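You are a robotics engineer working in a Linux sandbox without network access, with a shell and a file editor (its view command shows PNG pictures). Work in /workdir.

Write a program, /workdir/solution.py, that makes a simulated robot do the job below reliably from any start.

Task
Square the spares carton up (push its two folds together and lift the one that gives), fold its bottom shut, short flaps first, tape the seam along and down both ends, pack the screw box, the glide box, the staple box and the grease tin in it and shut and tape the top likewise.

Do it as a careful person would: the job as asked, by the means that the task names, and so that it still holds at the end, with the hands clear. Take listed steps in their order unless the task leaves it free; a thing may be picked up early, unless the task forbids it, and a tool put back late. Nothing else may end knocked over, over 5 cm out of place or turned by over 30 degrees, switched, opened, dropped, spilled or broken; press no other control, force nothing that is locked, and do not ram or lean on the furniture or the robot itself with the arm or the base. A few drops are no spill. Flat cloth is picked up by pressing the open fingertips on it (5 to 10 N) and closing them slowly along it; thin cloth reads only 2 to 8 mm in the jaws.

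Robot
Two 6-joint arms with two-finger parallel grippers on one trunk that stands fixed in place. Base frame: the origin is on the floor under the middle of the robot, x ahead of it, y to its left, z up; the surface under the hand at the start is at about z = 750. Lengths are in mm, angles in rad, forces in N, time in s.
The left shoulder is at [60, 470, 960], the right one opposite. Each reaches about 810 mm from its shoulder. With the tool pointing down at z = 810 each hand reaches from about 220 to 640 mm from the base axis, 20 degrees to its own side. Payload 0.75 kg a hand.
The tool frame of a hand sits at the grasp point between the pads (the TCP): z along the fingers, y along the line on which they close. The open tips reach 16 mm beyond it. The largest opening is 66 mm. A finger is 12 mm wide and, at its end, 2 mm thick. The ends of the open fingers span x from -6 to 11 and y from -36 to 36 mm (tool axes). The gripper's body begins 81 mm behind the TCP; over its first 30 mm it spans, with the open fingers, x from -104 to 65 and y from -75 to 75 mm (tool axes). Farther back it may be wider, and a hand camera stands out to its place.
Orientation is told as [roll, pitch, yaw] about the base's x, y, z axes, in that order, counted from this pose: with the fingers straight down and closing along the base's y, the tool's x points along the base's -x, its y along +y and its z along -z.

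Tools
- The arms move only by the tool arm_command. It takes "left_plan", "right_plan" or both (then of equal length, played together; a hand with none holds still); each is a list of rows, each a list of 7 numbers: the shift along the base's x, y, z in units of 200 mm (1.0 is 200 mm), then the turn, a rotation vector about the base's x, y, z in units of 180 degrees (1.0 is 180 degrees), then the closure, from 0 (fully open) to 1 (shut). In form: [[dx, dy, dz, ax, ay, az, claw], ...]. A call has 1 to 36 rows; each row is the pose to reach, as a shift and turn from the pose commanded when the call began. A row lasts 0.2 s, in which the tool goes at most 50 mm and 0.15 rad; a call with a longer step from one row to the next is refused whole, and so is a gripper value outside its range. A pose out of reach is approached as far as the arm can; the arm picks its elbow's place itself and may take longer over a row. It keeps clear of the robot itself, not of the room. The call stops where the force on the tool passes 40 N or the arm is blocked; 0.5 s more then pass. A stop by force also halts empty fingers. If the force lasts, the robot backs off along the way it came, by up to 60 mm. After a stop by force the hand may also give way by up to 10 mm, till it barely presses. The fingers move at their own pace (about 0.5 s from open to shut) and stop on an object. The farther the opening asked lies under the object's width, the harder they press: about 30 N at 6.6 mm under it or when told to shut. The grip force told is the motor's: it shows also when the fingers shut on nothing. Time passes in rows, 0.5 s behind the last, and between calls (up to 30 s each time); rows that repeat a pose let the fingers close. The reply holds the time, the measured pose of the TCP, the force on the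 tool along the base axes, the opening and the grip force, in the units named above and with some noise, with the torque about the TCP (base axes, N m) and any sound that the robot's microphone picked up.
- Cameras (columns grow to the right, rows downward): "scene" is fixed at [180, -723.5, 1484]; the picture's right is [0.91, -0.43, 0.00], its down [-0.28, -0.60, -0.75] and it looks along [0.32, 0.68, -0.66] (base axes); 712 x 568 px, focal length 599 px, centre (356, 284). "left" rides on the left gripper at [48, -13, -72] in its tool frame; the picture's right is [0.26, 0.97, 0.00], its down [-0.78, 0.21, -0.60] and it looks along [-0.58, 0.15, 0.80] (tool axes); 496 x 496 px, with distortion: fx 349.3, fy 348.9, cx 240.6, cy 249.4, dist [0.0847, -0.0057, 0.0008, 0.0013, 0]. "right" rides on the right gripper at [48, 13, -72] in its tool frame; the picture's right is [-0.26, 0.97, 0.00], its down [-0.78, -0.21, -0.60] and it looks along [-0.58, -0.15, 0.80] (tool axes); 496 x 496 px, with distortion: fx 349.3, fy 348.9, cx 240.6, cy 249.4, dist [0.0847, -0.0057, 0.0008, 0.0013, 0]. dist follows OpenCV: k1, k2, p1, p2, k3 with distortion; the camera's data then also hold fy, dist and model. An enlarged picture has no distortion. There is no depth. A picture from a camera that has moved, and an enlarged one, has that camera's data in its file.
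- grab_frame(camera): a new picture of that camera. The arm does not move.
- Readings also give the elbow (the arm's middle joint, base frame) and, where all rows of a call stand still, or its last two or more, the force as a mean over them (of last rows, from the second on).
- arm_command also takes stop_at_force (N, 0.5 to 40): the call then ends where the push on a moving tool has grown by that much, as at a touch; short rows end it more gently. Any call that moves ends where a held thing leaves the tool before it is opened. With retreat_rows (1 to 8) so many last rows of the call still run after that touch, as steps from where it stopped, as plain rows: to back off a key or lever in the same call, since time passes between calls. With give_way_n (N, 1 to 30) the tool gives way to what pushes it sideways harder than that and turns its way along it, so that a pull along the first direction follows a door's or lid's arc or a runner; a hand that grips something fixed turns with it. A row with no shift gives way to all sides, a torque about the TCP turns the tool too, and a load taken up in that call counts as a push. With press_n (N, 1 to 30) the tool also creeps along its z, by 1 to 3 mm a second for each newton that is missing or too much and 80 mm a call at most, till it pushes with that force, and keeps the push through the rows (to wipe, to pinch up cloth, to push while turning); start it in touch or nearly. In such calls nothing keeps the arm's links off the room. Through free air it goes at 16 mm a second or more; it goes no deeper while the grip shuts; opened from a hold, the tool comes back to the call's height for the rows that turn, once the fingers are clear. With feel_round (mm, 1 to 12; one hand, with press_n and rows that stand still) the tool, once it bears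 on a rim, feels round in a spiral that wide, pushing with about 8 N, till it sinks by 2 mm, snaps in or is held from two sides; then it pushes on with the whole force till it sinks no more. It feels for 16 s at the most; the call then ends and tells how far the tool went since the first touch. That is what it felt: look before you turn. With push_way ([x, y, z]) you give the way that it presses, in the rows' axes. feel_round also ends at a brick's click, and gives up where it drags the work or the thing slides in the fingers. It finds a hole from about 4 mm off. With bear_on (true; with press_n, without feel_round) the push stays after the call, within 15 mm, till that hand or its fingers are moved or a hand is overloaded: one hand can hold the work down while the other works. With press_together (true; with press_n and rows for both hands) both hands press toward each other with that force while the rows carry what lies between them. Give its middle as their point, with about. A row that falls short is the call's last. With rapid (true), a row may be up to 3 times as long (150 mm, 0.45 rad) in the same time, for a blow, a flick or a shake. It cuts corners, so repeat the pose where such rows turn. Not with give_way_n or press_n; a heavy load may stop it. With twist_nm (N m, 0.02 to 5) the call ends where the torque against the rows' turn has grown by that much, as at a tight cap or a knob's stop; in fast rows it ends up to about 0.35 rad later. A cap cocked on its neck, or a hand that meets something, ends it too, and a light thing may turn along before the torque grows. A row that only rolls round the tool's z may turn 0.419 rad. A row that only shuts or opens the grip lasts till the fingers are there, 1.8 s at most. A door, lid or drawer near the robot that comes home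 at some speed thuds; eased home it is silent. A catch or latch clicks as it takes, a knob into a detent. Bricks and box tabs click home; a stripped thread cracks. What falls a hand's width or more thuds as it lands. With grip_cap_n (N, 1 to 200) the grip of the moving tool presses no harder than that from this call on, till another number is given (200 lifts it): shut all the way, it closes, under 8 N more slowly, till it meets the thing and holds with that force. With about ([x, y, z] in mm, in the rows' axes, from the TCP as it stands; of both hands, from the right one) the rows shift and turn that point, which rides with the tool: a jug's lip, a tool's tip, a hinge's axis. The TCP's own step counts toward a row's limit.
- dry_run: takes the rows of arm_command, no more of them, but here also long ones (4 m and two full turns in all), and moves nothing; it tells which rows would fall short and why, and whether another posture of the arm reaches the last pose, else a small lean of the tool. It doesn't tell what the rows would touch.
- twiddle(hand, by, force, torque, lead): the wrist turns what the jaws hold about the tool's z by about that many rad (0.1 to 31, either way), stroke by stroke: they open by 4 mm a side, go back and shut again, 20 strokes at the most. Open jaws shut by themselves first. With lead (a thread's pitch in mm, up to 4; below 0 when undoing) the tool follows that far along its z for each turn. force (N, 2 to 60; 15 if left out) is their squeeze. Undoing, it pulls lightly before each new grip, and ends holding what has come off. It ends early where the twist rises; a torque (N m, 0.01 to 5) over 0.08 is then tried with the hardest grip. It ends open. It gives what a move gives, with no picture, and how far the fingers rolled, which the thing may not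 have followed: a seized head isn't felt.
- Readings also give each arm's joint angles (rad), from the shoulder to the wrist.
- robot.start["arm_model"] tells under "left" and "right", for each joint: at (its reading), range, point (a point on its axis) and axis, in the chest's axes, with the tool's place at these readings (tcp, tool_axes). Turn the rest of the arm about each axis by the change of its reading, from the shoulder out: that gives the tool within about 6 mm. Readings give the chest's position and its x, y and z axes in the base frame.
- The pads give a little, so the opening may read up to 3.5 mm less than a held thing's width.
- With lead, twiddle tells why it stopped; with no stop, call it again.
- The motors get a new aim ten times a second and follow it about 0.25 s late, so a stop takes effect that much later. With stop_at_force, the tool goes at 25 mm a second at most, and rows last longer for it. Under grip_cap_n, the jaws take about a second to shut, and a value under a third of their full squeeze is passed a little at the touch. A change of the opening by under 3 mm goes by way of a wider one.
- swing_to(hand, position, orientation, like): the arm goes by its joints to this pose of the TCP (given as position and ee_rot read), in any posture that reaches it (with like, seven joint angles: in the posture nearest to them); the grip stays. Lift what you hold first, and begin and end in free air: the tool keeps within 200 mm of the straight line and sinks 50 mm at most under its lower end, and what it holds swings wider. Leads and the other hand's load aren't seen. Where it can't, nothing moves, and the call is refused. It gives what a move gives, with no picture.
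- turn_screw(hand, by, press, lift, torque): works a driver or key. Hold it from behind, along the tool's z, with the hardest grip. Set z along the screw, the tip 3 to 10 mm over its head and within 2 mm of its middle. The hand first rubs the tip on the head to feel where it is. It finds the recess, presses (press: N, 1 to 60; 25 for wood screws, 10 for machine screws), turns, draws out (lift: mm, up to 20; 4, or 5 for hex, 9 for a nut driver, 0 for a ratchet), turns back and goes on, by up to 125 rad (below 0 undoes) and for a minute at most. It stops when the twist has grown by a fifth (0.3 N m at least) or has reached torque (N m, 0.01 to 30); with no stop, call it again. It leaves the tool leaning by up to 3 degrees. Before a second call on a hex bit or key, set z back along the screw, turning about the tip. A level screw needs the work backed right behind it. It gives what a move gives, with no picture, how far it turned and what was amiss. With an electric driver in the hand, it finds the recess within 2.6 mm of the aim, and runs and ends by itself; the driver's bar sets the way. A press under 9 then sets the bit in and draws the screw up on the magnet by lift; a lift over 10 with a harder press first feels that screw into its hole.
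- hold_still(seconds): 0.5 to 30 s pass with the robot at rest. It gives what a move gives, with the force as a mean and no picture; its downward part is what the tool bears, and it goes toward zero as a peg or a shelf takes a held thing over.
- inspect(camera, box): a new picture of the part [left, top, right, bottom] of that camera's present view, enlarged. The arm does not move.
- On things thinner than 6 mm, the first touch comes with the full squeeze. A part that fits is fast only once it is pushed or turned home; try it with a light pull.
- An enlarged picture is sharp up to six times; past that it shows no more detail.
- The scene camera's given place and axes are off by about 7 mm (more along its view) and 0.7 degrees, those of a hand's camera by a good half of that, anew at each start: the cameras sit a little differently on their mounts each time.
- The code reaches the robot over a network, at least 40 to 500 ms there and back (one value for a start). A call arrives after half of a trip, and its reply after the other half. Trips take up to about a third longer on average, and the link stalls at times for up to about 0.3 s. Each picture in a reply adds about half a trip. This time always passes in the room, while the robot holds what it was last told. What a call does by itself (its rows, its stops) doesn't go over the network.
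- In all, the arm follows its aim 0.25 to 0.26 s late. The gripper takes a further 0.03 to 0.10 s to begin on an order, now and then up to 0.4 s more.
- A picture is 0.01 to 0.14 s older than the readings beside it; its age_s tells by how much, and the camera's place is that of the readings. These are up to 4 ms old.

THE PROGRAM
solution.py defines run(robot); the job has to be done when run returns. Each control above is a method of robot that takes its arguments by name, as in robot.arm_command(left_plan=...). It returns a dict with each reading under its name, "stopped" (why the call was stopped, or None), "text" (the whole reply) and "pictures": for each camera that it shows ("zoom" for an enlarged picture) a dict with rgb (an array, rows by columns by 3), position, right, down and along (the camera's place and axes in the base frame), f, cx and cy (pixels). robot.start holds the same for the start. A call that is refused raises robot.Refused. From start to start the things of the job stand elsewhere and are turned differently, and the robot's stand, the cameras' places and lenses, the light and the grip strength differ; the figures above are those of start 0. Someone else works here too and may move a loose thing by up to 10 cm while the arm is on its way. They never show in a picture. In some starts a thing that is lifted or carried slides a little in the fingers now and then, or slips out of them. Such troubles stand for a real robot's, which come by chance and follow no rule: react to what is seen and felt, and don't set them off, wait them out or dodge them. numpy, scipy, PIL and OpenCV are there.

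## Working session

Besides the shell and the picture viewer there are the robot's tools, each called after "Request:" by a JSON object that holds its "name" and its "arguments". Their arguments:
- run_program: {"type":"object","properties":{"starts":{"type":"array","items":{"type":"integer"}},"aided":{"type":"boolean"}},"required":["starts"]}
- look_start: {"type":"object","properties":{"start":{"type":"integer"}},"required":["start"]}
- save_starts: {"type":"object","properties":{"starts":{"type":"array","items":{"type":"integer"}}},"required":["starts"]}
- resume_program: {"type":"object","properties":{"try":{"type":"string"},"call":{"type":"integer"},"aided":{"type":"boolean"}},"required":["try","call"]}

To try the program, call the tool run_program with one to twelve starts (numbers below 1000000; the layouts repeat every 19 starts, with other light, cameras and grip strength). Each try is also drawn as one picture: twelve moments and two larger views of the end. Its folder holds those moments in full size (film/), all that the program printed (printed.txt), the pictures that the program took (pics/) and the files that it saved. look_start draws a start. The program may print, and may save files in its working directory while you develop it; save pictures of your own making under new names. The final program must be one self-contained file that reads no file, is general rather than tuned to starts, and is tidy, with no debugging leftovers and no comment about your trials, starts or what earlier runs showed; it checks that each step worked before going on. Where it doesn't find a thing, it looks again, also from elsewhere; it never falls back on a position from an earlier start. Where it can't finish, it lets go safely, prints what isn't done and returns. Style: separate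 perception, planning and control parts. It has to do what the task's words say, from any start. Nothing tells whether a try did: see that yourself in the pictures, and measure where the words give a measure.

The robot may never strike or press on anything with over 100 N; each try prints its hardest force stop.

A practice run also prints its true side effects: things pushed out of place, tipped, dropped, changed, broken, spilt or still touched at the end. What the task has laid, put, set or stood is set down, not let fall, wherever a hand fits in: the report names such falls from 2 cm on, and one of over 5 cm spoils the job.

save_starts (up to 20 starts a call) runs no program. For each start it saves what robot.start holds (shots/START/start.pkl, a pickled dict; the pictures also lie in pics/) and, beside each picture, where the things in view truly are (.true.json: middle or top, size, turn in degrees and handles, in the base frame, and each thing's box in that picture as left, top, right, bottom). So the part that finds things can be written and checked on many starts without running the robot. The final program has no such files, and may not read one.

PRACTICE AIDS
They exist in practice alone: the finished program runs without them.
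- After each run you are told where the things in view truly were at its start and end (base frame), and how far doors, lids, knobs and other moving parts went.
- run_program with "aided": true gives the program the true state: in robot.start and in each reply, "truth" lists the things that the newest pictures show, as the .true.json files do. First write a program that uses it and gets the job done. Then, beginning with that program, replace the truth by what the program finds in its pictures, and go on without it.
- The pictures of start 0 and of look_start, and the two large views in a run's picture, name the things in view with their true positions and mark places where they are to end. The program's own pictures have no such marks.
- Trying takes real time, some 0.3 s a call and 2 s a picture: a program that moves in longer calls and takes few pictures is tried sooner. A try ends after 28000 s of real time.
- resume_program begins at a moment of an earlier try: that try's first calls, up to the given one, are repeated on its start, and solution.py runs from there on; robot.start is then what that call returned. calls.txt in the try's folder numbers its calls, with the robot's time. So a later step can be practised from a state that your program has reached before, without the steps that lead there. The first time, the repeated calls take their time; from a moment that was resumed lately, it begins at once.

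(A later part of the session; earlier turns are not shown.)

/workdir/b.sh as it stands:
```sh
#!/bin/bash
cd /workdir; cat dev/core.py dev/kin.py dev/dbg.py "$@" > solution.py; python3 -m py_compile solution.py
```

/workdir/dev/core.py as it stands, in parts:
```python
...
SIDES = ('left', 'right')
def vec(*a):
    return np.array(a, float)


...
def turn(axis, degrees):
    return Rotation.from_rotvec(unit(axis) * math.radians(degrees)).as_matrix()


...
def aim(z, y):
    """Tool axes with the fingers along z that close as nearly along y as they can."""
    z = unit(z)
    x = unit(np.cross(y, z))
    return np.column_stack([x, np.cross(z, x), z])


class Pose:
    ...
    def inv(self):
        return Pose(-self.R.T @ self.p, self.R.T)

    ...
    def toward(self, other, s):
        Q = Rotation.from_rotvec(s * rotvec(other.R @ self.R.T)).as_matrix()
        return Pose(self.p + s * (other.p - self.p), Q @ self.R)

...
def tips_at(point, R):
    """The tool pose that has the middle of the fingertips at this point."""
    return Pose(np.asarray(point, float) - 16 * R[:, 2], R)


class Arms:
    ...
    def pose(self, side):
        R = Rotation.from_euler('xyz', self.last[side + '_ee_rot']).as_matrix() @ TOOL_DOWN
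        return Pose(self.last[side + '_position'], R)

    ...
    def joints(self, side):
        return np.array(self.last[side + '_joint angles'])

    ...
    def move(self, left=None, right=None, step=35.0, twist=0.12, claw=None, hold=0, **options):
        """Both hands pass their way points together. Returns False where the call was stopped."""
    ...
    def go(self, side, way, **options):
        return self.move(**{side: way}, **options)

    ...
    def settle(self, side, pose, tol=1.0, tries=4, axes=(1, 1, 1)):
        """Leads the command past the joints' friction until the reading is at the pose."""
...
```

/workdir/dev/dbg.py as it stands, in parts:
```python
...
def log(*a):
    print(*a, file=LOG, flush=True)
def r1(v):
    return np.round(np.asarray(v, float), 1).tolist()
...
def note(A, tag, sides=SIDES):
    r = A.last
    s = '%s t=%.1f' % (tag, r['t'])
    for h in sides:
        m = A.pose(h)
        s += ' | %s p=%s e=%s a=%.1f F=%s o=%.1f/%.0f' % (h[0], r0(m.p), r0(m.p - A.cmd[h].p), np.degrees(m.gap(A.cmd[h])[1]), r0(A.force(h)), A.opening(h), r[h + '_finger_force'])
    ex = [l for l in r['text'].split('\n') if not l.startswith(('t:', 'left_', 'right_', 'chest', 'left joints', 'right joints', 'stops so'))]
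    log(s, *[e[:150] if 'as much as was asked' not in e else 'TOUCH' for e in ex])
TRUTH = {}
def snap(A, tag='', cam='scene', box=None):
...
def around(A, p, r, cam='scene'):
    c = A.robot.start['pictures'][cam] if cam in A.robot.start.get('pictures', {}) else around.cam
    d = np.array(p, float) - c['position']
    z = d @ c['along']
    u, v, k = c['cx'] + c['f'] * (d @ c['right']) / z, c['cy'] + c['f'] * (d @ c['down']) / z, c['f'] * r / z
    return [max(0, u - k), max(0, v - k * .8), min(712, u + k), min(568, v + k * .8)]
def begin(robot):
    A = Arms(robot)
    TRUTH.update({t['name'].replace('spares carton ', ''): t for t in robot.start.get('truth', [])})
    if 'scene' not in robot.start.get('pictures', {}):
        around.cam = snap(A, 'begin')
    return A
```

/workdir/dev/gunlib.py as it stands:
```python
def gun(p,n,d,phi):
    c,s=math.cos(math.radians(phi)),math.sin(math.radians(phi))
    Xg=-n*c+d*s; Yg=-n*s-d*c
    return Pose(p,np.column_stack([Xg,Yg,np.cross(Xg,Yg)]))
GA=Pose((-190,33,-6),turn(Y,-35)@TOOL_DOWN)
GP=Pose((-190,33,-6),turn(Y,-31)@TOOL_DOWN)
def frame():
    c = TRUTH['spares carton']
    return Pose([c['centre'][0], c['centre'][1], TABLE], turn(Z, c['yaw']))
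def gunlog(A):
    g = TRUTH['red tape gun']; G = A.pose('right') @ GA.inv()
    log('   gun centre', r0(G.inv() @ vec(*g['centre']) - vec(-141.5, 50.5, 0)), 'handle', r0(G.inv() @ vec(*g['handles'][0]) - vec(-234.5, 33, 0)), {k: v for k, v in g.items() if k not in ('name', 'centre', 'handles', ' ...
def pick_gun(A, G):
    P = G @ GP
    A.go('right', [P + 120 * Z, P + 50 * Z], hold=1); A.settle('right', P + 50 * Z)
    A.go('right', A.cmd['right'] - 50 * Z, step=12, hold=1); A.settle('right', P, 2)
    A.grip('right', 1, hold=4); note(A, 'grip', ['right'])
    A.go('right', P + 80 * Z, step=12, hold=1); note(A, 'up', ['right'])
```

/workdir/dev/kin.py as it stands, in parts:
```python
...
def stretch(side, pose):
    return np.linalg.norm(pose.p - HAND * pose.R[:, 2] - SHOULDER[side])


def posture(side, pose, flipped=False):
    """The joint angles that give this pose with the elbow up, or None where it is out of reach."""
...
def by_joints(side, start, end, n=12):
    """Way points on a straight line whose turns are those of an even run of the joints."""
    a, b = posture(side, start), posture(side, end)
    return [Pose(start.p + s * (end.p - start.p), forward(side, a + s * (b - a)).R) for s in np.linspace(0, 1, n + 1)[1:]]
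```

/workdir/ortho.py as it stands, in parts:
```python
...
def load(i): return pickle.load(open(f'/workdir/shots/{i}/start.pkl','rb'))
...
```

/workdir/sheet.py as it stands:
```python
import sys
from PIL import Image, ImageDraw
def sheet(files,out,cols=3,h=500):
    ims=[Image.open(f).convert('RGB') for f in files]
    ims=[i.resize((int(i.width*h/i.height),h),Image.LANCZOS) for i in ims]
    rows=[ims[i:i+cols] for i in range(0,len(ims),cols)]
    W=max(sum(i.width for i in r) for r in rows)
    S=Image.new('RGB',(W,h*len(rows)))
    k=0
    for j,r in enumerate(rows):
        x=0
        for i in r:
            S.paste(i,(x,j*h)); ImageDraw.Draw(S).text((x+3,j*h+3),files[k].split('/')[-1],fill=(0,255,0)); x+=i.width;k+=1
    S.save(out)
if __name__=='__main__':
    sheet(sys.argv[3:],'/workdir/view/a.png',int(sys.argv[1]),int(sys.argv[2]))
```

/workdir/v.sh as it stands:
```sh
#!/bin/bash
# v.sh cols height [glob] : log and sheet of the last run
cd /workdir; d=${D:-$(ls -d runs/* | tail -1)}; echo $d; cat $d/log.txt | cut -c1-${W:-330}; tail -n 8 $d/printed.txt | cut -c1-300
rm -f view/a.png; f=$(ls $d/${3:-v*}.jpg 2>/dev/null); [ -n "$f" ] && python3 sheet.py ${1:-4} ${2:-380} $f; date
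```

Request:
{"name": "resume_program", "arguments": {"try": "021_start17", "call": 8, "aided": true}}

```text
start 17: the program ran to its end; ended at 73 s after 31 calls; force stops 0; side effects: tape gun is still touched; picture: runs/023_start17/film.png
truly, at the start (base frame, mm): spares carton middle [379.0, -100.0, 752.0], turned -90.0 degrees; screw box middle [328.0, 226.0, 771.0], turned -90.0 degrees; spares carton inside top [337.0, -100.0, 828.0], turned -90.0 degrees; glide box middle [432.0, 134.0, 781.0], turned -90.0 degrees; staple box middle [330.0, 134.0, 768.0], turned -90.0 degrees; grease tin middle [432.0, 226.0, 774.0], turned -90.0 degrees; picking tray middle [380.0, 180.0, 757.0], turned -90.0 degrees; spares carton left bottom flap middle [297.0, -65.0, 758.0], turned to 0.0 degrees (shut 90.0, open 0.0); spares carton front bottom flap middle [293.0, -100.0, 752.0], turned to 0.0 degrees (shut 90.0, open 0.0); spares carton left wall middle [379.0, -65.0, 758.0], turned to 2.0 degrees (shut 90.0, open 0.0); spares carton back bottom flap middle [293.0, -250.0, 761.0], turned to 0.0 degrees (shut 90.0, open 0.0); spares carton back wall middle [379.0, -250.0, 761.0], turned to 178.0 degrees (shut 90.0, open 0.0); spares carton left top flap middle [462.0, -65.0, 758.0], turned to 0.0 degrees (shut 90.0, open 0.0); spares carton right bottom flap middle [297.0, -285.0, 754.0], turned to -0.0 degrees (shut 90.0, open 0.0); spares carton front top flap middle [466.0, -100.0, 752.0], turned to 0.0 degrees (shut 90.0, open 0.0); screw middle [586.0, 24.0, 821.0], turned -90.0 degrees
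truly, at the end (base frame, mm): spares carton middle [376.0, -111.0, 752.0], turned -88.0 degrees; screw box middle [328.0, 226.0, 771.0], turned -90.0 degrees; spares carton inside top [334.0, -112.0, 829.0], turned -88.0 degrees; glide box middle [432.0, 134.0, 781.0], turned -90.0 degrees; staple box middle [330.0, 134.0, 768.0], turned -90.0 degrees; grease tin middle [432.0, 226.0, 774.0], turned -90.0 degrees; red tape gun middle [363.0, -83.0, 949.0], turned -136.0 degrees; spares carton left wall middle [375.0, -75.0, 758.0], turned to 2.0 degrees (shut 90.0, open 0.0); spares carton left top flap middle [457.0, -72.0, 758.0], turned to 0.0 degrees (shut 90.0, open 0.0); spares carton front top flap middle [463.0, -107.0, 752.0], turned to 0.1 degrees (shut 90.0, open 0.0); spares carton left bottom flap middle [293.0, -79.0, 758.0], turned to 0.4 degrees (shut 90.0, open 0.0); screw middle [586.0, 24.0, 821.0], turned -90.0 degrees; spares carton front bottom flap middle [290.0, -114.0, 752.0], turned to -0.0 degrees (shut 90.0, open 0.0); spares carton back wall middle [382.0, -260.0, 761.0], turned to 178.0 degrees (shut 90.0, open 0.0); spares carton back top flap middle [469.0, -257.0, 761.0], turned to 0.0 degrees (shut 90.0, open 0.0); picking tray middle [380.0, 180.0, 757.0], turned -90.0 degrees
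truly, parts that move: spares carton left bottom flap turns from 90 (shut) to 0 (open) degrees: 0 at the start, 0 to 0.4 on the way, 0.4 at the end; spares carton front bottom flap turns from 90 (shut) to 0 (open) degrees: 0 at the start, 0 to 0 on the way, -0 at the end; spares carton left wall turns from 90 (shut) to 0 (open) degrees: 2 at the start, 2 to 2 on the way, 2 at the end; spares carton back bottom flap turns from 90 (shut) to 0 (open) degrees: 0 at the start, 0 to 0.4 on the way, 0.4 at the end; spares carton back wall turns from 90 (shut) to 0 (open) degrees: 178 at the start, 178 to 178 on the way, 178 at the end; spares carton left top flap turns from 90 (shut) to 0 (open) degrees: 0 at the start, 0 to 0 on the way, 0 at the end; spares carton right bottom flap turns from 90 (shut) to 0 (open) degrees: -0 at the start, -0 to -0 on the way, -0 at the end; spares carton front top flap turns from 90 (shut) to 0 (open) degrees: 0 at the start, 0 to 0.1 on the way, 0.1 at the end
```

```bash
cd /workdir && W=170 ./v.sh 4 380 'v0[2-9]*'
```

```text
runs/023_start17
  snap 1 begin bbf=0 btf=0 bw=178 lbf=0 lw=2 rbf=-0 tk=720 | ton 379,-100,752 y-90 t0 | gun 408,-536,852 y-1 t10
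work t=29.8 | r p=408,-213,1059 e=7,-7,-1 a=3.9 F=-6,-6,-5 o=21.6/28
[1.0, -0.0, 0.0, 1.9, -0.9, 1.0, -1.8]
ph-8 y-200 z735 t=39.6 | r p=404,-201,951 e=12,-2,17 a=4.7 F=1,2,14 o=25.1/28
  snap 2 g-8 bbf=0 btf=0 bw=178 fbf=0 ftf=0.1 lbf=0 ltf=0 lw=2 rbf=-0 | ton 379,-100,752 y-90 t0 | gun 370,-208,898 y143 t69
   gun centre 4,-14,30 handle 10,15,-8 {'yaw': 143.0, 'tilt': 69} M [0.9, 0.3, 0.1]
ph-8 y-140 z735 t=43.2 | r p=412,-155,947 e=20,-15,12 a=2.7 F=0,-9,5 o=22.6/28
  snap 3 g-8 bbf=0 btf=0 bw=178 fbf=0 ftf=0.1 lbf=0.3 ltf=0 lw=2 rbf=-0 | ton 379,-100,752 y-90 t0 | gun 372,-170,902 y169 t61
   gun centre -3,-7,35 handle 9,11,-15 {'yaw': 169.0, 'tilt': 61} M [0.3, -0.0, 0.1]
ph-8 y-210 z735 t=46.9 | r p=399,-209,940 e=7,1,5 a=4.7 F=5,11,-2 o=24.0/28
  snap 4 g-8 bbf=0.3 btf=0 bw=178 fbf=0 ftf=0.1 lbf=0.4 ltf=0 lw=2 rbf=-0 | ton 378,-104,752 y-89 t0 | gun 358,-219,895 y157 t60
   gun centre -4,-10,36 handle 8,15,-13 {'yaw': 157.0, 'tilt': 60} M [0.7, 0.1, -0.5]
ph-8 y-210 z815 t=50.8 | r p=399,-215,1006 e=6,-6,-9 a=4.5 F=1,1,-11 o=22.0/28
  snap 5 g-8 bbf=0.4 btf=0 bw=178 fbf=0 ftf=0.1 lbf=0.3 ltf=0 lw=2 rbf=-0 | ton 376,-111,752 y-88 t0 | gun 373,-237,953 y-176 t78
   gun centre 7,-5,19 handle 7,9,0 {'yaw': -176.0, 'tilt': 78} M [0.2, -0.2, 0.2]
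ph-45 y-150 z750 t=61.4 | r p=402,-33,930 e=10,-5,7 a=3.5 F=1,3,4 o=21.8/28
  snap 6 g-45 btf=0 bw=178 fbf=0 ftf=0.1 lbf=0.3 ltf=0 lw=2 | ton 376,-111,752 y-88 t0 | gun 373,-80,906 y-120 t72
   gun centre 1,-3,24 handle 8,-1,-12 {'yaw': -120.0, 'tilt': 72} M [-0.3, 0.2, -0.2]
ph-45 y-90 z750 t=65.0 | r p=401,27,922 e=10,-5,0 a=3.6 F=-4,-16,1 o=21.8/28
  snap 7 g-45 bw=178 fbf=0 ftf=0.1 lbf=0.3 ltf=0 lw=2 | ton 376,-111,752 y-88 t0 | gun 373,-17,901 y-123 t69
   gun centre -2,-3,23 handle 5,-1,-16 {'yaw': -123.0, 'tilt': 69} M [0.1, 0.2, 0.2]
ph-45 y-160 z750 t=68.7 | r p=399,-44,909 e=7,-6,-14 a=4.3 F=6,19,-7 o=21.0/28
  snap 8 g-45 btf=0 bw=178 fbf=-0 ftf=0.1 lbf=0.4 ltf=0 lw=2 | ton 376,-111,752 y-88 t0 | gun 361,-86,892 y-136 t59
   gun centre -6,-1,32 handle 9,1,-22 {'yaw': -136.0, 'tilt': 59} M [0.0, 0.1, -0.3]
ph-45 y-160 z815 t=72.4 | r p=400,-42,966 e=8,-4,-22 a=3.9 F=1,2,-11 o=20.8/28
  snap 9 g-45 btf=0 bw=178 fbf=-0 ftf=0.1 lbf=0.4 ltf=0 lw=2 | ton 376,-111,752 y-88 t0 | gun 363,-83,948 y-136 t60
   gun centre -7,-2,31 handle 8,1,-22 {'yaw': -136.0, 'tilt': 60} M [0.3, -0.3, 0.3]
558.1078824613671 [ 1.0320049   0.90145574  0.          0.99507645 -1.00882184  1.91192902
 -0.07150983]
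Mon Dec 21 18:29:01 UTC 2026
```

View /workdir/view/a.png

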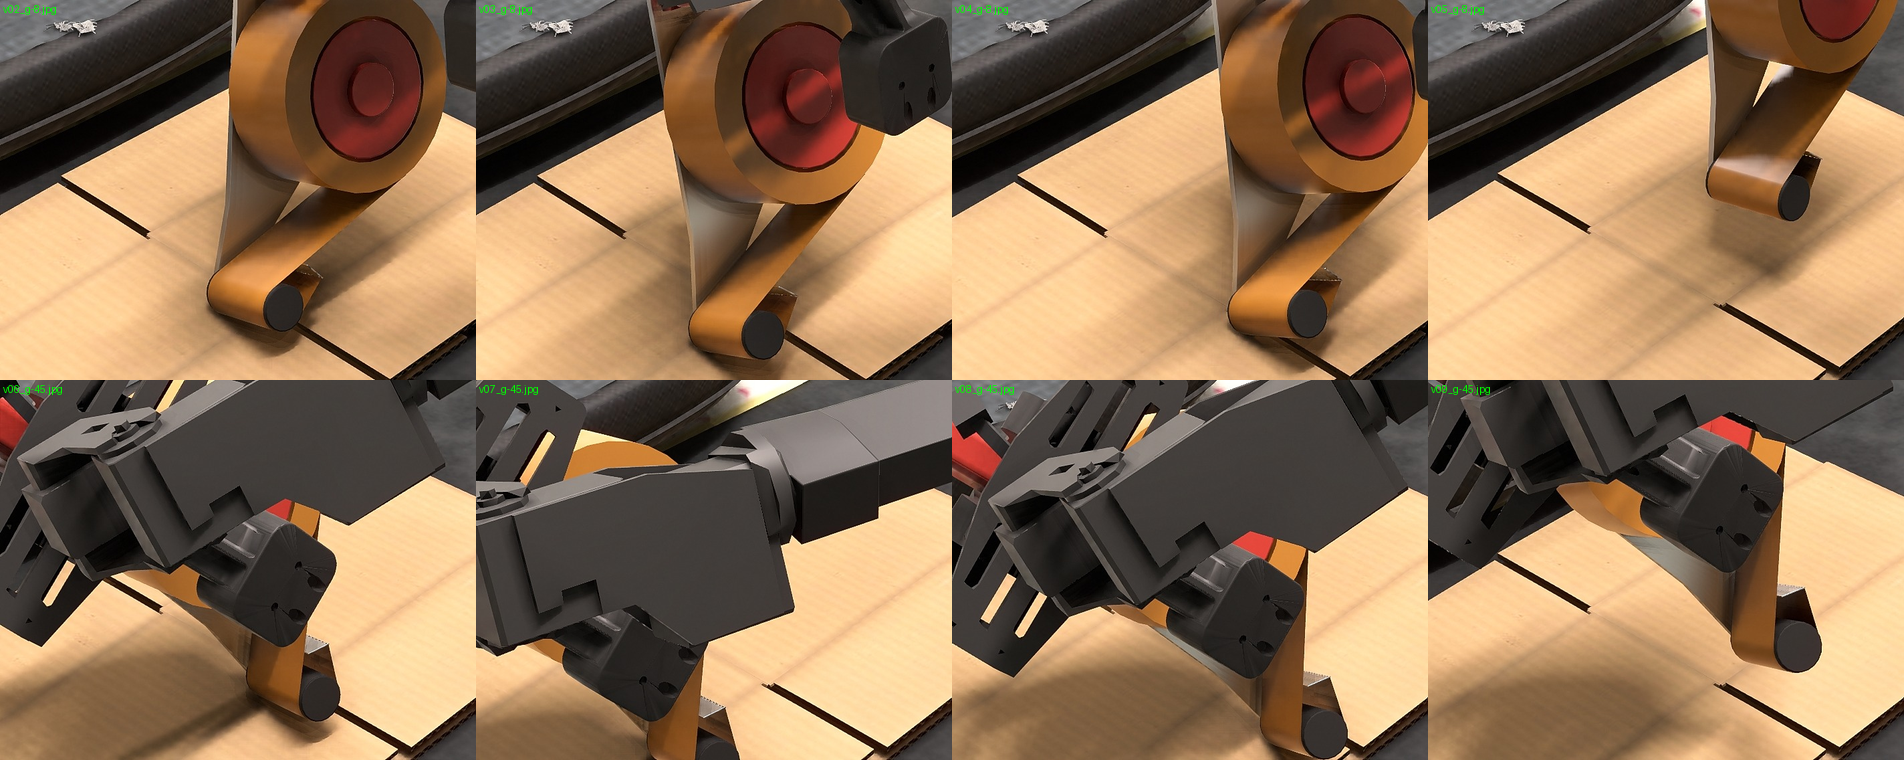

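```bash
cd /workdir && cat > dev/e6.py <<'EOF'
def run(robot):
    A = begin(robot)
    A.claw['right'] = 1
    A.go('right', Pose((370, -480, 1060), A.cmd['right'].R))
    K = Pose((-7, 0, 0)) @ GA
    W = lambda x, z, ph: gun(vec(x, -65, z), Z, -X, ph) @ K
    A.go('left', A.cmd['left'] + vec(0, 200, 0))
    A.go('right', by_joints('right', A.cmd['right'], W(410, 860, 0))); note(A, 'work', ['right']); log(r1(A.joints('right')))
    box = around(A, vec(379, -65, 790), 130)
    ph = 3
    A.go('right', W(410, 800, ph), hold=1); A.settle('right', W(410, 800, ph))
    off = A.cmd['right'].p - W(410, 800, ph).p
    for xx, z in ((410, 750), (360, 750), (300, 750), (300, 830)):
        A.go('right', Pose(W(xx, z, ph).p + off, A.cmd['right'].R), step=8, hold=3); note(A, 'ph%d x%d z%d' % (ph, xx, z), ['right']); snap(A, 'g%d' % ph, box=box); gunlog(A)
    W = lambda y, z, ph, x=410: gun(vec(x, y, z), Z, Y, ph) @ K
    A.go('right', by_joints('right', A.cmd['right'], W(-335, 860, 48))); note(A, 'work', ['right']); log(r1(A.joints('right')))
    box = around(A, vec(400, -340, 790), 100)
    ph = 48; y = -335
    A.go('right', W(y, 800, ph), hold=1); A.settle('right', W(y, 800, ph))
    off = A.cmd['right'].p - W(y, 800, ph).p
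    for yy, z in ((y, 760), (y, 740), (y + 40, 745), (y + 40, 815)):
        A.go('right', Pose(W(yy, z, ph).p + off, A.cmd['right'].R), step=8, hold=3); note(A, 'ph%d y%d z%d' % (ph, yy, z), ['right']); snap(A, 'g%d' % ph, box=box); gunlog(A)
EOF
./b.sh dev/gunlib.py dev/e6.py
```

```text
(no output)
```

Request:
{"name": "resume_program", "arguments": {"try": "021_start17", "call": 8, "aided": true}}

```text
start 17: the program ran to its end; ended at 69 s after 28 calls; force stops 0; side effects: tape gun is still touched; picture: runs/024_start17/film.png
truly, at the start (base frame, mm): spares carton middle [379.0, -100.0, 752.0], turned -90.0 degrees; screw box middle [328.0, 226.0, 771.0], turned -90.0 degrees; spares carton inside top [337.0, -100.0, 828.0], turned -90.0 degrees; glide box middle [432.0, 134.0, 781.0], turned -90.0 degrees; staple box middle [330.0, 134.0, 768.0], turned -90.0 degrees; grease tin middle [432.0, 226.0, 774.0], turned -90.0 degrees; picking tray middle [380.0, 180.0, 757.0], turned -90.0 degrees; spares carton left bottom flap middle [297.0, -65.0, 758.0], turned to 0.0 degrees (shut 90.0, open 0.0); spares carton front bottom flap middle [293.0, -100.0, 752.0], turned to 0.0 degrees (shut 90.0, open 0.0); spares carton left wall middle [379.0, -65.0, 758.0], turned to 2.0 degrees (shut 90.0, open 0.0); spares carton back bottom flap middle [293.0, -250.0, 761.0], turned to 0.0 degrees (shut 90.0, open 0.0); spares carton back wall middle [379.0, -250.0, 761.0], turned to 178.0 degrees (shut 90.0, open 0.0); spares carton left top flap middle [462.0, -65.0, 758.0], turned to 0.0 degrees (shut 90.0, open 0.0); spares carton right bottom flap middle [297.0, -285.0, 754.0], turned to -0.0 degrees (shut 90.0, open 0.0);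 spares carton front top flap middle [466.0, -100.0, 752.0], turned to 0.0 degrees (shut 90.0, open 0.0); screw middle [586.0, 24.0, 821.0], turned -90.0 degrees
truly, at the end (base frame, mm): spares carton middle [379.0, -100.0, 752.0], turned -90.0 degrees; screw box middle [328.0, 226.0, 771.0], turned -90.0 degrees; spares carton inside top [337.0, -100.0, 828.0], turned -90.0 degrees; glide box middle [432.0, 134.0, 781.0], turned -90.0 degrees; staple box middle [330.0, 134.0, 768.0], turned -90.0 degrees; grease tin middle [432.0, 226.0, 774.0], turned -90.0 degrees; red tape gun middle [400.0, -439.0, 864.0], turned 90.0 degrees; spares carton right bottom flap middle [297.0, -285.0, 754.0], turned to -0.0 degrees (shut 90.0, open 0.0); spares carton back wall middle [379.0, -250.0, 761.0], turned to 178.0 degrees (shut 90.0, open 0.0); spares carton back top flap middle [466.0, -250.0, 761.0], turned to 0.0 degrees (shut 90.0, open 0.0); spares carton back bottom flap middle [293.0, -250.0, 761.0], turned to 0.0 degrees (shut 90.0, open 0.0); tension knob middle [714.0, -639.0, 846.0], turned to 720.0 degrees (shut 0.0, open 2160.0); picking tray middle [380.0, 180.0, 757.0], turned -90.0 degrees; carton leaflet middle [720.0, -210.0, 963.0], turned -90.0 degrees; rocking housing middle [769.0, -635.0, 809.0], turned to -0.0 degrees (shut 0.0, open 12.0); spares carton front top flap middle [466.0, -100.0, 752.0], turned to 0.0 degrees (shut 90.0, open 0.0)
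truly, parts that move: spares carton left bottom flap turns from 90 (shut) to 0 (open) degrees: 0 at the start, 0 to 0.4 on the way, 0.4 at the end; spares carton front bottom flap turns from 90 (shut) to 0 (open) degrees: 0 at the start, 0 to 0 on the way, 0 at the end; spares carton left wall turns from 90 (shut) to 0 (open) degrees: 2 at the start, 2 to 2 on the way, 2 at the end; spares carton back bottom flap turns from 90 (shut) to 0 (open) degrees: 0 at the start, 0 to 0 on the way, 0 at the end; spares carton back wall turns from 90 (shut) to 0 (open) degrees: 178 at the start, 178 to 178 on the way, 178 at the end; spares carton left top flap turns from 90 (shut) to 0 (open) degrees: 0 at the start, 0 to 0 on the way, 0 at the end; spares carton right bottom flap turns from 90 (shut) to 0 (open) degrees: -0 at the start, -0 to -0 on the way, -0 at the end; spares carton front top flap turns from 90 (shut) to 0 (open) degrees: 0 at the start, 0 to 0 on the way, 0 at the end
```

```bash
cd /workdir && W=170 ./v.sh 4 380 'v0[2-9]*'
```

```text
runs/024_start17
  snap 1 begin bbf=0 btf=0 bw=178 lbf=0 lw=2 rbf=-0 tk=720 | ton 379,-100,752 y-90 t0 | gun 408,-536,852 y-1 t10
work t=26.8 | r p=452,-66,1051 e=9,-7,-6 a=4.4 F=-12,-8,-7 o=21.6/28
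[0.6, 0.4, 0.0, 1.3, 0.9, 1.1, 1.9]
ph3 x410 z750 t=36.4 | r p=452,-59,969 e=9,-5,4 a=3.4 F=1,0,2 o=21.6/28
  snap 2 g3 btf=0 bw=178 fbf=0 ftf=0 lbf=0 ltf=0 lw=2 | ton 379,-100,752 y-90 t0 | gun 471,-67,912 y102 t96
   gun centre 8,3,3 handle 7,3,9 {'yaw': 102.0, 'tilt': 96} M [-0.1, 0.2, 0.3]
ph3 x360 z750 t=39.9 | r p=406,-59,968 e=14,-4,3 a=3.7 F=11,6,2 o=21.6/28
  snap 3 g3 bbf=0 btf=0 bw=178 fbf=0 ftf=0 lbf=0 ltf=0 lw=2 | ton 379,-100,752 y-90 t0 | gun 424,-66,911 y112 t96
   gun centre 8,3,3 handle 8,3,9 {'yaw': 112.0, 'tilt': 96} M [0.1, 0.4, 0.2]
ph3 x300 z750 t=43.4 | r p=346,-59,969 e=14,-4,4 a=3.7 F=9,7,2 o=21.6/28
  snap 4 g3 bbf=0 btf=0 bw=178 fbf=0 ftf=0 lbf=0.4 ltf=0 lw=2 | ton 379,-100,752 y-90 t0 | gun 364,-67,910 y113 t96
   gun centre 9,3,4 handle 9,4,9 {'yaw': 113.0, 'tilt': 96} M [0.2, 0.4, 0.2]
ph3 x300 z830 t=47.3 | r p=342,-60,1029 e=10,-6,-17 a=5.4 F=1,2,-11 o=21.6/28
  snap 5 g3 bbf=0 btf=0 bw=178 fbf=0 ftf=0 lbf=0.4 ltf=0 lw=2 | ton 379,-100,752 y-90 t0 | gun 359,-68,972 y122 t94
   gun centre 8,2,1 handle 7,3,8 {'yaw': 122.0, 'tilt': 94} M [0.1, -0.0, -0.2]
work t=53.5 | r p=422,-504,969 e=6,0,2 a=3.8 F=-5,3,-2 o=21.6/28
[-0.6, -0.1, 0.0, 2.5, 1.6, 0.9, 1.8]
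ph48 y-335 z760 t=58.8 | r p=422,-515,885 e=15,-15,23 a=2.4 F=-6,-2,24 o=21.5/28
  snap 6 g48 bbf=0 btf=0 bw=178 rbf=-0 rh=-0 tk=720 | ton 379,-100,752 y-90 t0 | gun 411,-487,835 y87 t87
   gun centre 4,4,7 handle 2,8,4 {'yaw': 87.0, 'tilt': 87} M [0.3, 0.2, 0.1]
ph48 y-335 z740 t=61.4 | r p=427,-531,875 e=20,-30,33 a=5.1 F=-4,-7,35 o=23.1/27
  snap 7 g48 bbf=0 btf=0 bw=178 glc=100 rbf=-0 rh=-0 tk=720 | ton 379,-100,752 y-90 t0 | gun 414,-498,831 y89 t84
   gun centre 3,-3,12 handle 1,13,1 {'yaw': 89.0, 'tilt': 84} M [0.6, 0.0, 0.0]
ph48 y-295 z745 t=64.5 | r p=430,-486,871 e=22,-26,24 a=4.9 F=5,-11,14 o=23.4/28
  snap 8 g48 bbf=0 btf=0 bw=178 rbf=-0 rh=-0 tk=720 | ton 379,-100,752 y-90 t0 | gun 413,-453,830 y92 t82
   gun centre 1,-5,14 handle 0,15,0 {'yaw': 92.0, 'tilt': 82} M [0.9, -0.3, 0.1]
ph48 y-295 z815 t=68.3 | r p=412,-462,914 e=4,-2,-3 a=3.9 F=0,0,-13 o=21.7/28
  snap 9 g48 bbf=0 btf=0 bw=178 ftf=0 rbf=-0 rh=-0 tk=720 | ton 379,-100,752 y-90 t0 | gun 400,-439,863 y90 t88
   gun centre 3,5,4 handle 1,9,6 {'yaw': 90.0, 'tilt': 88} M [-0.0, -0.2, 0.0]
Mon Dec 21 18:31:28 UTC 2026
```

View /workdir/view/a.png

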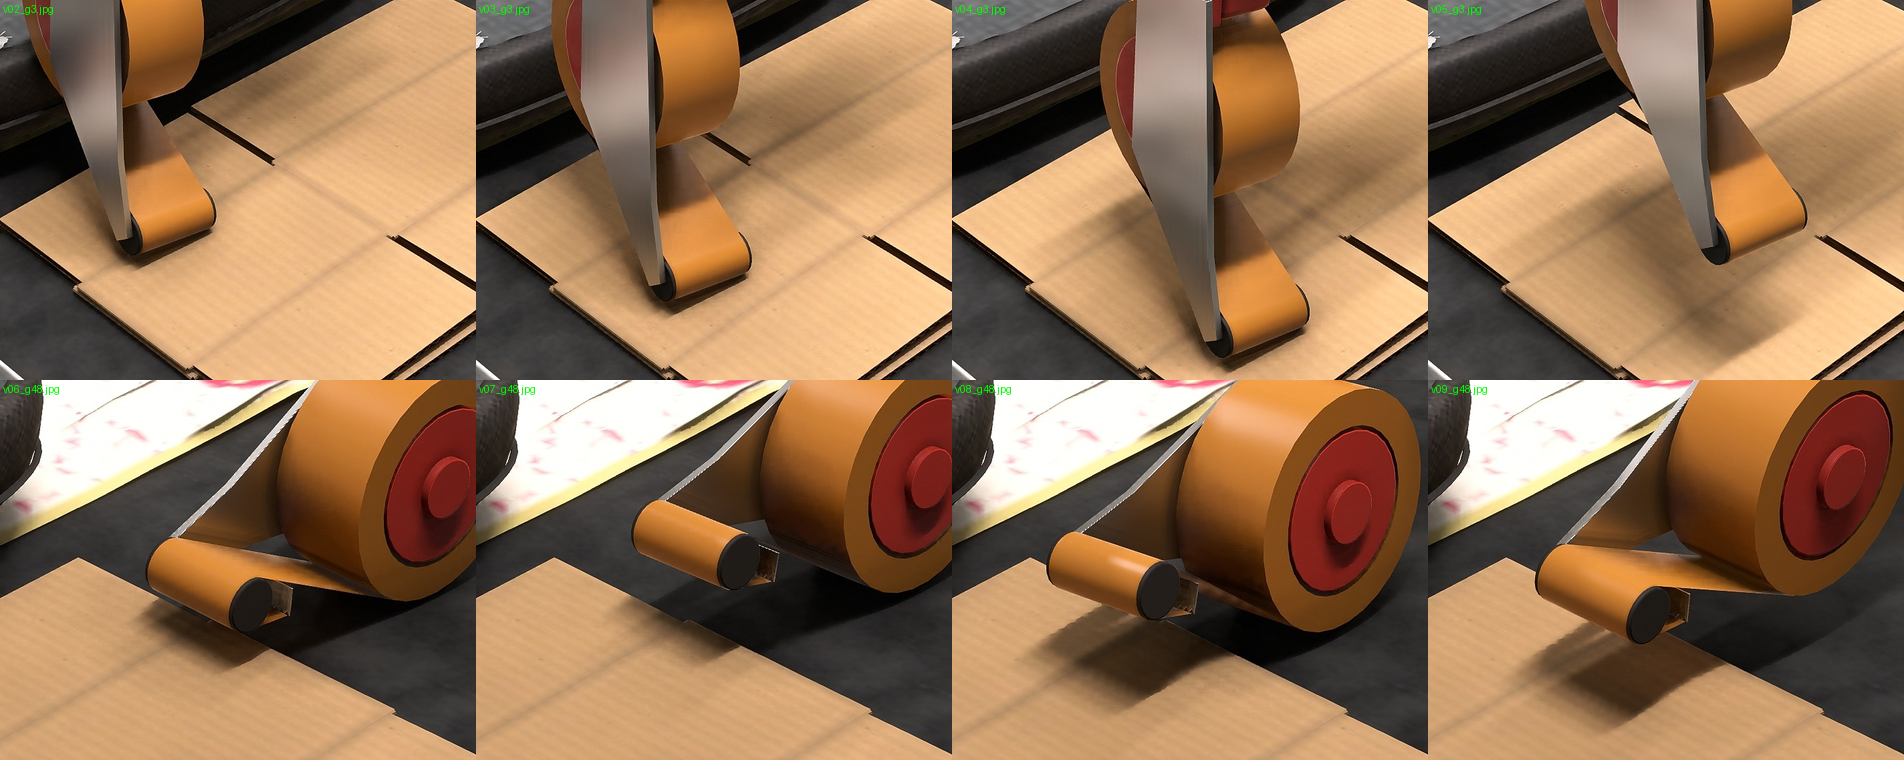

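```bash
cd /workdir
cat > dev/sq.py <<'EOF'
def clasp(K, side, gap, psi, lam=40, flip=1):
    """K: x along the carton (to the right), z up at psi=0."""
    a = K.R[:, 0] * (1 if side == 'left' else -1)
    e = K.R @ vec(0, math.sin(math.radians(psi)), math.cos(math.radians(psi)))
    z = a * math.cos(math.radians(lam)) - e * math.sin(math.radians(lam))
    R = aim(z, np.cross(e, a) * flip)
    return tips_at(K.p - a * gap, R)
EOF
cat > /tmp/a.py <<'EOF'
from off import *
exec(open('dev/sq.py').read())
for flip in (1,-1):
  for c in ((433,-115),(330,-100),(440,-220)):
    for side in SIDES:
        out=[]
        for psi,z in ((-45,835),(0,905),(45,880)):
            P=clasp(Pose((*c,z),turn(Z,-90)),side,113,psi,40,flip)
            q=posture(side,P); out.append('%d %s'%(stretch(side,P),None if q is None else np.round(q[[3,4,5,6]],1)))
        print(flip,c,side,*out, np.round(P.R[:,0],1))
EOF
PYTHONPATH=. python3 /tmp/a.py; tail -3 runs/019_start16/calls.txt; python3 -c "
import json
for t in json.load(open('shots/16/pics/000_scene.true.json'))['things']:
    if 'flap' not in t['name'] and 'wall' not in t['name']: print(t['name'],t.get('centre'))"
```

```text
35 72.2 s inspect
36 83.4 s hold_still
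37 83.8 s inspect
spares carton [421.0, -57.0, 752.0]
screw box [372.0, 225.0, 771.0]
spares carton inside None
glide box [460.0, 333.0, 781.0]
staple box [464.0, 231.0, 768.0]
grease tin [368.0, 329.0, 774.0]
picking tray [416.0, 279.0, 757.0]
screw [636.0, 24.0, 821.0]Traceback (most recent call last):
  File "/tmp/a.py", line 1, in <module>
    from off import *
  File "/workdir/off.py", line 2, in <module>
    exec(open('/workdir/dev/core.py').read()); exec(open('/workdir/dev/kin.py').read())
    ~~~~^^^^^^^^^^^^^^^^^^^^^^^^^^^^^^^^^^^^^
  File "<string>", line 3, in <module>
ModuleNotFoundError: No module named 'cv2'
```

```bash
cd /workdir && echo $PYTHONPATH; python3 < /tmp/a.py
```

```text
1 (433, -115) left 412 [1.8 2.7 0.4 2.5] 490 [ 1.5  1.   0.8 -1.5] 562 [ 1.   1.1  1.4 -1. ] [-0.5  0.6 -0.5]
1 (433, -115) right 286 [2.4 2.2 0.8 2.6] 389 [ 1.9  1.1  1.  -2. ] 477 [ 1.5  1.   1.6 -1.4] [-0.5 -0.6 -0.5]
1 (330, -100) left 339 [ 2.1 -3.1  0.6  2.2] 406 [ 1.9  1.2  0.6 -1.7] 470 [ 1.6  1.3  1.2 -1.2] [-0.5  0.6 -0.5]
1 (330, -100) right 196 [2.7 2.5 1.  2.3] 297 [ 2.3  1.2  0.9 -2.1] 379 [ 2.   1.   1.4 -1.5] [-0.5 -0.6 -0.5]
1 (440, -220) left 499 [1.4 2.8 0.2 2.5] 566 [ 0.9  0.8  0.8 -1.2] 631 None [-0.5  0.6 -0.5]
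1 (440, -220) right 284 [2.4 1.8 1.  2.6] 390 [ 1.9  1.   1.2 -2.1] 479 [ 1.5  0.8  1.7 -1.5] [-0.5 -0.6 -0.5]
-1 (433, -115) left 412 [ 1.8  2.7  0.4 -0.6] 490 [1.5 1.  0.8 1.6] 562 [1.  1.1 1.4 2.2] [ 0.5 -0.6  0.5]
-1 (433, -115) right 286 [ 2.4  2.2  0.8 -0.6] 389 [1.9 1.1 1.  1.1] 477 [1.5 1.  1.6 1.8] [0.5 0.6 0.5]
-1 (330, -100) left 339 [ 2.1 -3.1  0.6 -0.9] 406 [1.9 1.2 0.6 1.4] 470 [1.6 1.3 1.2 1.9] [ 0.5 -0.6  0.5]
-1 (330, -100) right 196 [ 2.7  2.5  1.  -0.8] 297 [2.3 1.2 0.9 1. ] 379 [2.  1.  1.4 1.6] [0.5 0.6 0.5]
-1 (440, -220) left 499 [ 1.4  2.8  0.2 -0.7] 566 [0.9 0.8 0.8 2. ] 631 None [ 0.5 -0.6  0.5]
-1 (440, -220) right 284 [ 2.4  1.8  1.  -0.5] 390 [1.9 1.  1.2 1. ] 479 [1.5 0.8 1.7 1.7] [0.5 0.6 0.5]
```

```bash
cd /workdir && cat > dev/e7.py <<'EOF'
def both(A, L, R, tol=1.5, tries=3):
    for _ in range(tries):
        ms = {s: p.p - A.pose(s).p for s, p in zip(SIDES, (L, R))}
        if max(np.linalg.norm(m) for m in ms.values()) < tol: break
        A.move(A.cmd['left'] + ms['left'], A.cmd['right'] + ms['right'], step=8, hold=1)
def run(robot):
    A = begin(robot)
    C = frame(); u, v = C.R[:, 0], C.R[:, 1]
    K = Pose(C @ vec(37, 0, 85), C.R)
    box = around(A, K.p + vec(0, 0, 50), 260)
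    P = lambda K, g, psi: [clasp(K, s, g, psi, 35, -1) for s in SIDES]
    l, r = P(K, 160, -45)
    A.move(A.cmd['left'] + 80 * Z, A.cmd['right'] + 60 * Z, claw={'left': 0, 'right': 0})
    A.move(by_joints('left', A.cmd['left'], l + 60 * Z) + [l], by_joints('right', A.cmd['right'], r + 60 * Z) + [r], hold=1); note(A, 'pre')
    both(A, l, r); snap(A, 'pre', box=box)
    ol, orr = A.cmd['left'].p - l.p, A.cmd['right'].p - r.p
    def go(*ks, **o):
        w = [P(*k) for k in ks]
        A.move([a + ol for a, b in w], [b + orr for a, b in w], **o)
        log('  ', [r1(K.inv() @ (A.pose(s) @ vec(0, 0, 16))) for s in SIDES])
    go((K, 112, -45), step=10, hold=1); note(A, 'touch'); snap(A, 'touch', box=box)
    go((K, 97, -45), step=10, hold=1); note(A, 'sq'); snap(A, 'sq', box=box)
    M = Pose((390, -110, 925), C.R)
    go((K + 50 * Z, 97, -45), step=15, hold=1); note(A, 'lift'); snap(A, 'lift', box=box)
    go(*[((K + 50 * Z).toward(M, min(1, 2 * s)), 97, -45 + 90 * s) for s in np.linspace(0, 1, 13)[1:]], hold=1); note(A, 'turned'); snap(A, 'turned', box=box)
    go((M - 52 * Z, 97, 45), step=10, hold=1); note(A, 'down'); snap(A, 'down', box=box)
    go((M - 52 * Z, 150, 45), step=10, hold=4); note(A, 'off'); snap(A, 'off', box=box)
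    A.move(A.cmd['left'] + vec(-60, 100, 100), A.cmd['right'] + vec(-60, -100, 100)); snap(A, 'end', box=box)
    log(TRUTH['spares carton'], TRUTH['inside'] if 'inside' in TRUTH else '')
EOF
./b.sh dev/gunlib.py dev/sq.py dev/e7.py
```

```text
(no output)
```

Request:
{"name": "resume_program", "arguments": {"try": "019_start16", "call": 37, "aided": true}}

```text
start 16: the program ran to its end; ended at 115 s after 19 calls; force stops 1, the hardest at 48 N; side effects: none; picture: runs/025_start16/film.png
truly, at the start (base frame, mm): spares carton middle [421.0, -57.0, 752.0], turned -90.0 degrees; screw box middle [372.0, 225.0, 771.0], turned 2.0 degrees; spares carton inside top [379.0, -57.0, 828.0], turned -90.0 degrees; glide box middle [460.0, 333.0, 781.0], turned 2.0 degrees; staple box middle [464.0, 231.0, 768.0], turned 2.0 degrees; grease tin middle [368.0, 329.0, 774.0], turned 2.0 degrees; spares carton front bottom flap middle [335.0, -57.0, 752.0], turned to 0.0 degrees (shut 90.0, open 0.0); spares carton left bottom flap middle [338.0, -22.0, 758.0], turned to 0.0 degrees (shut 90.0, open 0.0); spares carton back bottom flap middle [335.0, -207.0, 761.0], turned to 0.0 degrees (shut 90.0, open 0.0); spares carton left wall middle [421.0, -22.0, 758.0], turned to 2.0 degrees (shut 90.0, open 0.0); spares carton back wall middle [421.0, -207.0, 761.0], turned to 178.0 degrees (shut 90.0, open 0.0); spares carton front top flap middle [507.0, -57.0, 752.0], turned to 0.0 degrees (shut 90.0, open 0.0); spares carton left top flap middle [503.0, -22.0, 758.0], turned to 0.0 degrees (shut 90.0, open 0.0); spares carton back top flap middle [508.0, -207.0, 761.0], turned to 0.0 degrees (shut 90.0, open 0.0); picking tray middle [416.0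, 279.0, 757.0], turned 2.0 degrees; screw middle [636.0, 24.0, 821.0], turned -90.0 degrees
truly, at the end (base frame, mm): spares carton middle [456.0, 29.0, 752.0], turned -95.0 degrees; screw box middle [368.0, 232.0, 771.0], turned 1.0 degrees; glide box middle [458.0, 338.0, 781.0], turned 1.0 degrees; staple box middle [460.0, 236.0, 768.0], turned 1.0 degrees; grease tin middle [366.0, 336.0, 774.0], turned 1.0 degrees; spares carton left bottom flap middle [378.0, 78.0, 786.0], turned to -0.6 degrees (shut 90.0, open 0.0); spares carton left wall middle [460.0, 71.0, 785.0], turned to 23.5 degrees (shut 90.0, open 0.0); spares carton front bottom flap middle [370.0, 36.0, 752.0], turned to 0.9 degrees (shut 90.0, open 0.0); picking tray middle [413.0, 285.0, 757.0], turned 1.0 degrees; spares carton left top flap middle [542.0, 64.0, 785.0], turned to 0.0 degrees (shut 90.0, open 0.0); spares carton back bottom flap middle [359.0, -100.0, 816.0], turned to 0.0 degrees (shut 90.0, open 0.0); red tape gun middle [459.0, -530.0, 779.0], turned 0.0 degrees; spares carton right bottom flap middle [359.0, -143.0, 782.0], turned to -0.1 degrees (shut 90.0, open 0.0); spares carton back wall middle [445.0, -108.0, 816.0], turned to 156.5 degrees (shut 90.0, open 0.0); spares carton front top flap middle [542.0, 22.0, 752.0], turned to 0.8 degrees (shut 90.0, open 0.0); screw middle [636.0, 24.0, 821.0], turned -90.0 degrees
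truly, parts that move: spares carton front bottom flap turns from 90 (shut) to 0 (open) degrees: 0 at the start, 0 to 1.2 on the way, 0.9 at the end; spares carton left bottom flap turns from 90 (shut) to 0 (open) degrees: 0 at the start, -0.6 to 0 on the way, -0.6 at the end; spares carton back bottom flap turns from 90 (shut) to 0 (open) degrees: 0 at the start, 0 to 0 on the way, 0 at the end; spares carton left wall turns from 90 (shut) to 0 (open) degrees: 2 at the start, 2 to 118.8 on the way, 23.5 at the end; spares carton back wall turns from 90 (shut) to 0 (open) degrees: 178 at the start, 61.2 to 178 on the way, 156.5 at the end; spares carton front top flap turns from 90 (shut) to 0 (open) degrees: 0 at the start, 0 to 1.3 on the way, 0.8 at the end; spares carton left top flap turns from 90 (shut) to 0 (open) degrees: 0 at the start, 0 to 0 on the way, 0 at the end; spares carton back top flap turns from 90 (shut) to 0 (open) degrees: 0 at the start, -1 to 0 on the way, -0.9 at the end
```

```bash
cd /workdir && W=250 ./v.sh 4 380 'v0[2-9]*'
```

```text
runs/025_start16
  snap 1 begin bbf=0 btf=0 bw=120.4 fbf=1 ftf=1.2 lbf=0 ltf=0 lw=59.6 rbf=-0 | ton 433,-78,752 y-91 t0
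pre t=89.1 | l p=432,57,855 e=3,-1,13 a=1.9 F=0,0,4 o=66.0/0 | r p=425,-290,850 e=2,-2,9 a=2.1 F=1,-1,6 o=65.8/0
  snap 2 pre bbf=0 btf=0 bw=147.3 fbf=1 ftf=1.2 lbf=0 ltf=0 lw=32.7 rbf=-0 | ton 446,-23,761 y-94 t5
   [[-123.0, 7.1, -4.3], [119.2, -0.2, -4.3]]
touch t=93.5 | l p=435,21,838 e=10,9,9 a=2.7 F=-3,7,6 o=65.7/0 | r p=423,-247,838 e=1,-9,5 a=2.7 F=-5,-4,1 o=65.9/0
  snap 3 touch bbf=0 btf=-1 bw=166.3 fbf=1.2 ftf=0.9 lbf=-0.6 ltf=0 lw=13.7 rbf=-0 | ton 457,26,759 y-97 t4
   [[-99.2, -2.4, -4.2], [95.3, -4.2, -1.7]]
sq t=95.7 | l p=425,-3,838 e=1,1,9 a=1.9 F=-4,6,5 o=65.9/0 | r p=420,-223,840 e=-2,0,7 a=1.4 F=-5,-2,5 o=65.9/0
  snap 4 sq bbf=0 btf=-0.9 bw=163.6 fbf=0.9 ftf=0.8 lbf=-0.6 ltf=0 lw=16.4 rbf=-0.1 | ton 457,29,752 y-95 t0
   [[-99.9, -2.0, 28.0], [95.0, -2.9, 42.2]]
lift t=98.4 | l p=426,-2,870 e=1,1,-8 a=2.6 F=3,-3,-8 o=65.9/0 | r p=421,-223,884 e=-1,0,1 a=1.7 F=5,2,-8 o=65.9/0
  snap 5 lift bbf=0 btf=-0.9 bw=156.5 fbf=0.9 ftf=0.8 lbf=-0.6 ltf=0 lw=23.5 rbf=-0.1 | ton 456,29,752 y-95 t0
   [[-102.5, -44.0, 84.0], [91.2, -46.2, 86.9]]
turned t=105.1 | l p=397,1,926 e=2,0,8 a=2.3 F=-11,7,1 o=65.9/0 | r p=391,-218,929 e=-2,0,6 a=2.4 F=-10,-1,1 o=65.9/0
  snap 6 turned bbf=0 btf=-0.9 bw=156.5 fbf=0.9 ftf=0.8 lbf=-0.6 ltf=0 lw=23.5 rbf=-0.1 | ton 456,29,752 y-95 t0
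   [[-100.8, -43.2, 35.7], [90.4, -43.7, 38.6]]
down t=108.2 | l p=398,-1,878 e=3,-2,11 a=2.2 F=1,0,4 o=65.9/0 | r p=394,-218,881 e=1,0,10 a=2.4 F=2,1,4 o=65.9/0
  snap 7 down bbf=0 btf=-0.9 bw=156.5 fbf=0.9 ftf=0.8 lbf=-0.6 ltf=0 lw=23.5 rbf=-0.1 | ton 456,29,752 y-95 t0
   [[-153.9, -43.9, 22.7], [141.5, -43.2, 31.9]]
off t=111.8 | l p=398,52,865 e=2,-2,-2 a=2.2 F=10,-7,-7 o=65.9/0 | r p=393,-269,874 e=1,2,3 a=2.0 F=7,2,-4 o=65.9/0
  snap 8 off bbf=0 btf=-0.9 bw=156.5 fbf=0.9 ftf=0.8 lbf=-0.6 ltf=0 lw=23.5 rbf=-0.1 | ton 456,29,752 y-95 t0
  snap 9 end bbf=0 bw=156.5 fbf=0.9 ftf=0.8 lbf=-0.6 ltf=0 lw=23.5 rbf=-0.1 | ton 456,29,752 y-95 t0 | gun 459,-530,779 y0 t0
{'name': 'spares carton', 'centre': [456.0, 29.0, 752.0], 'size': [220.0, 96.0, 4.0], 'yaw': -95.0, 'tilt': 0, 'foot_top_z': [750.0, 753.0]} {'name': 'spares carton inside', 'top': [414.0, 33.0, 828.0], 'size': [208.0, 138.0], 'yaw': -95.0}
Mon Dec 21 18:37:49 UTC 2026
```

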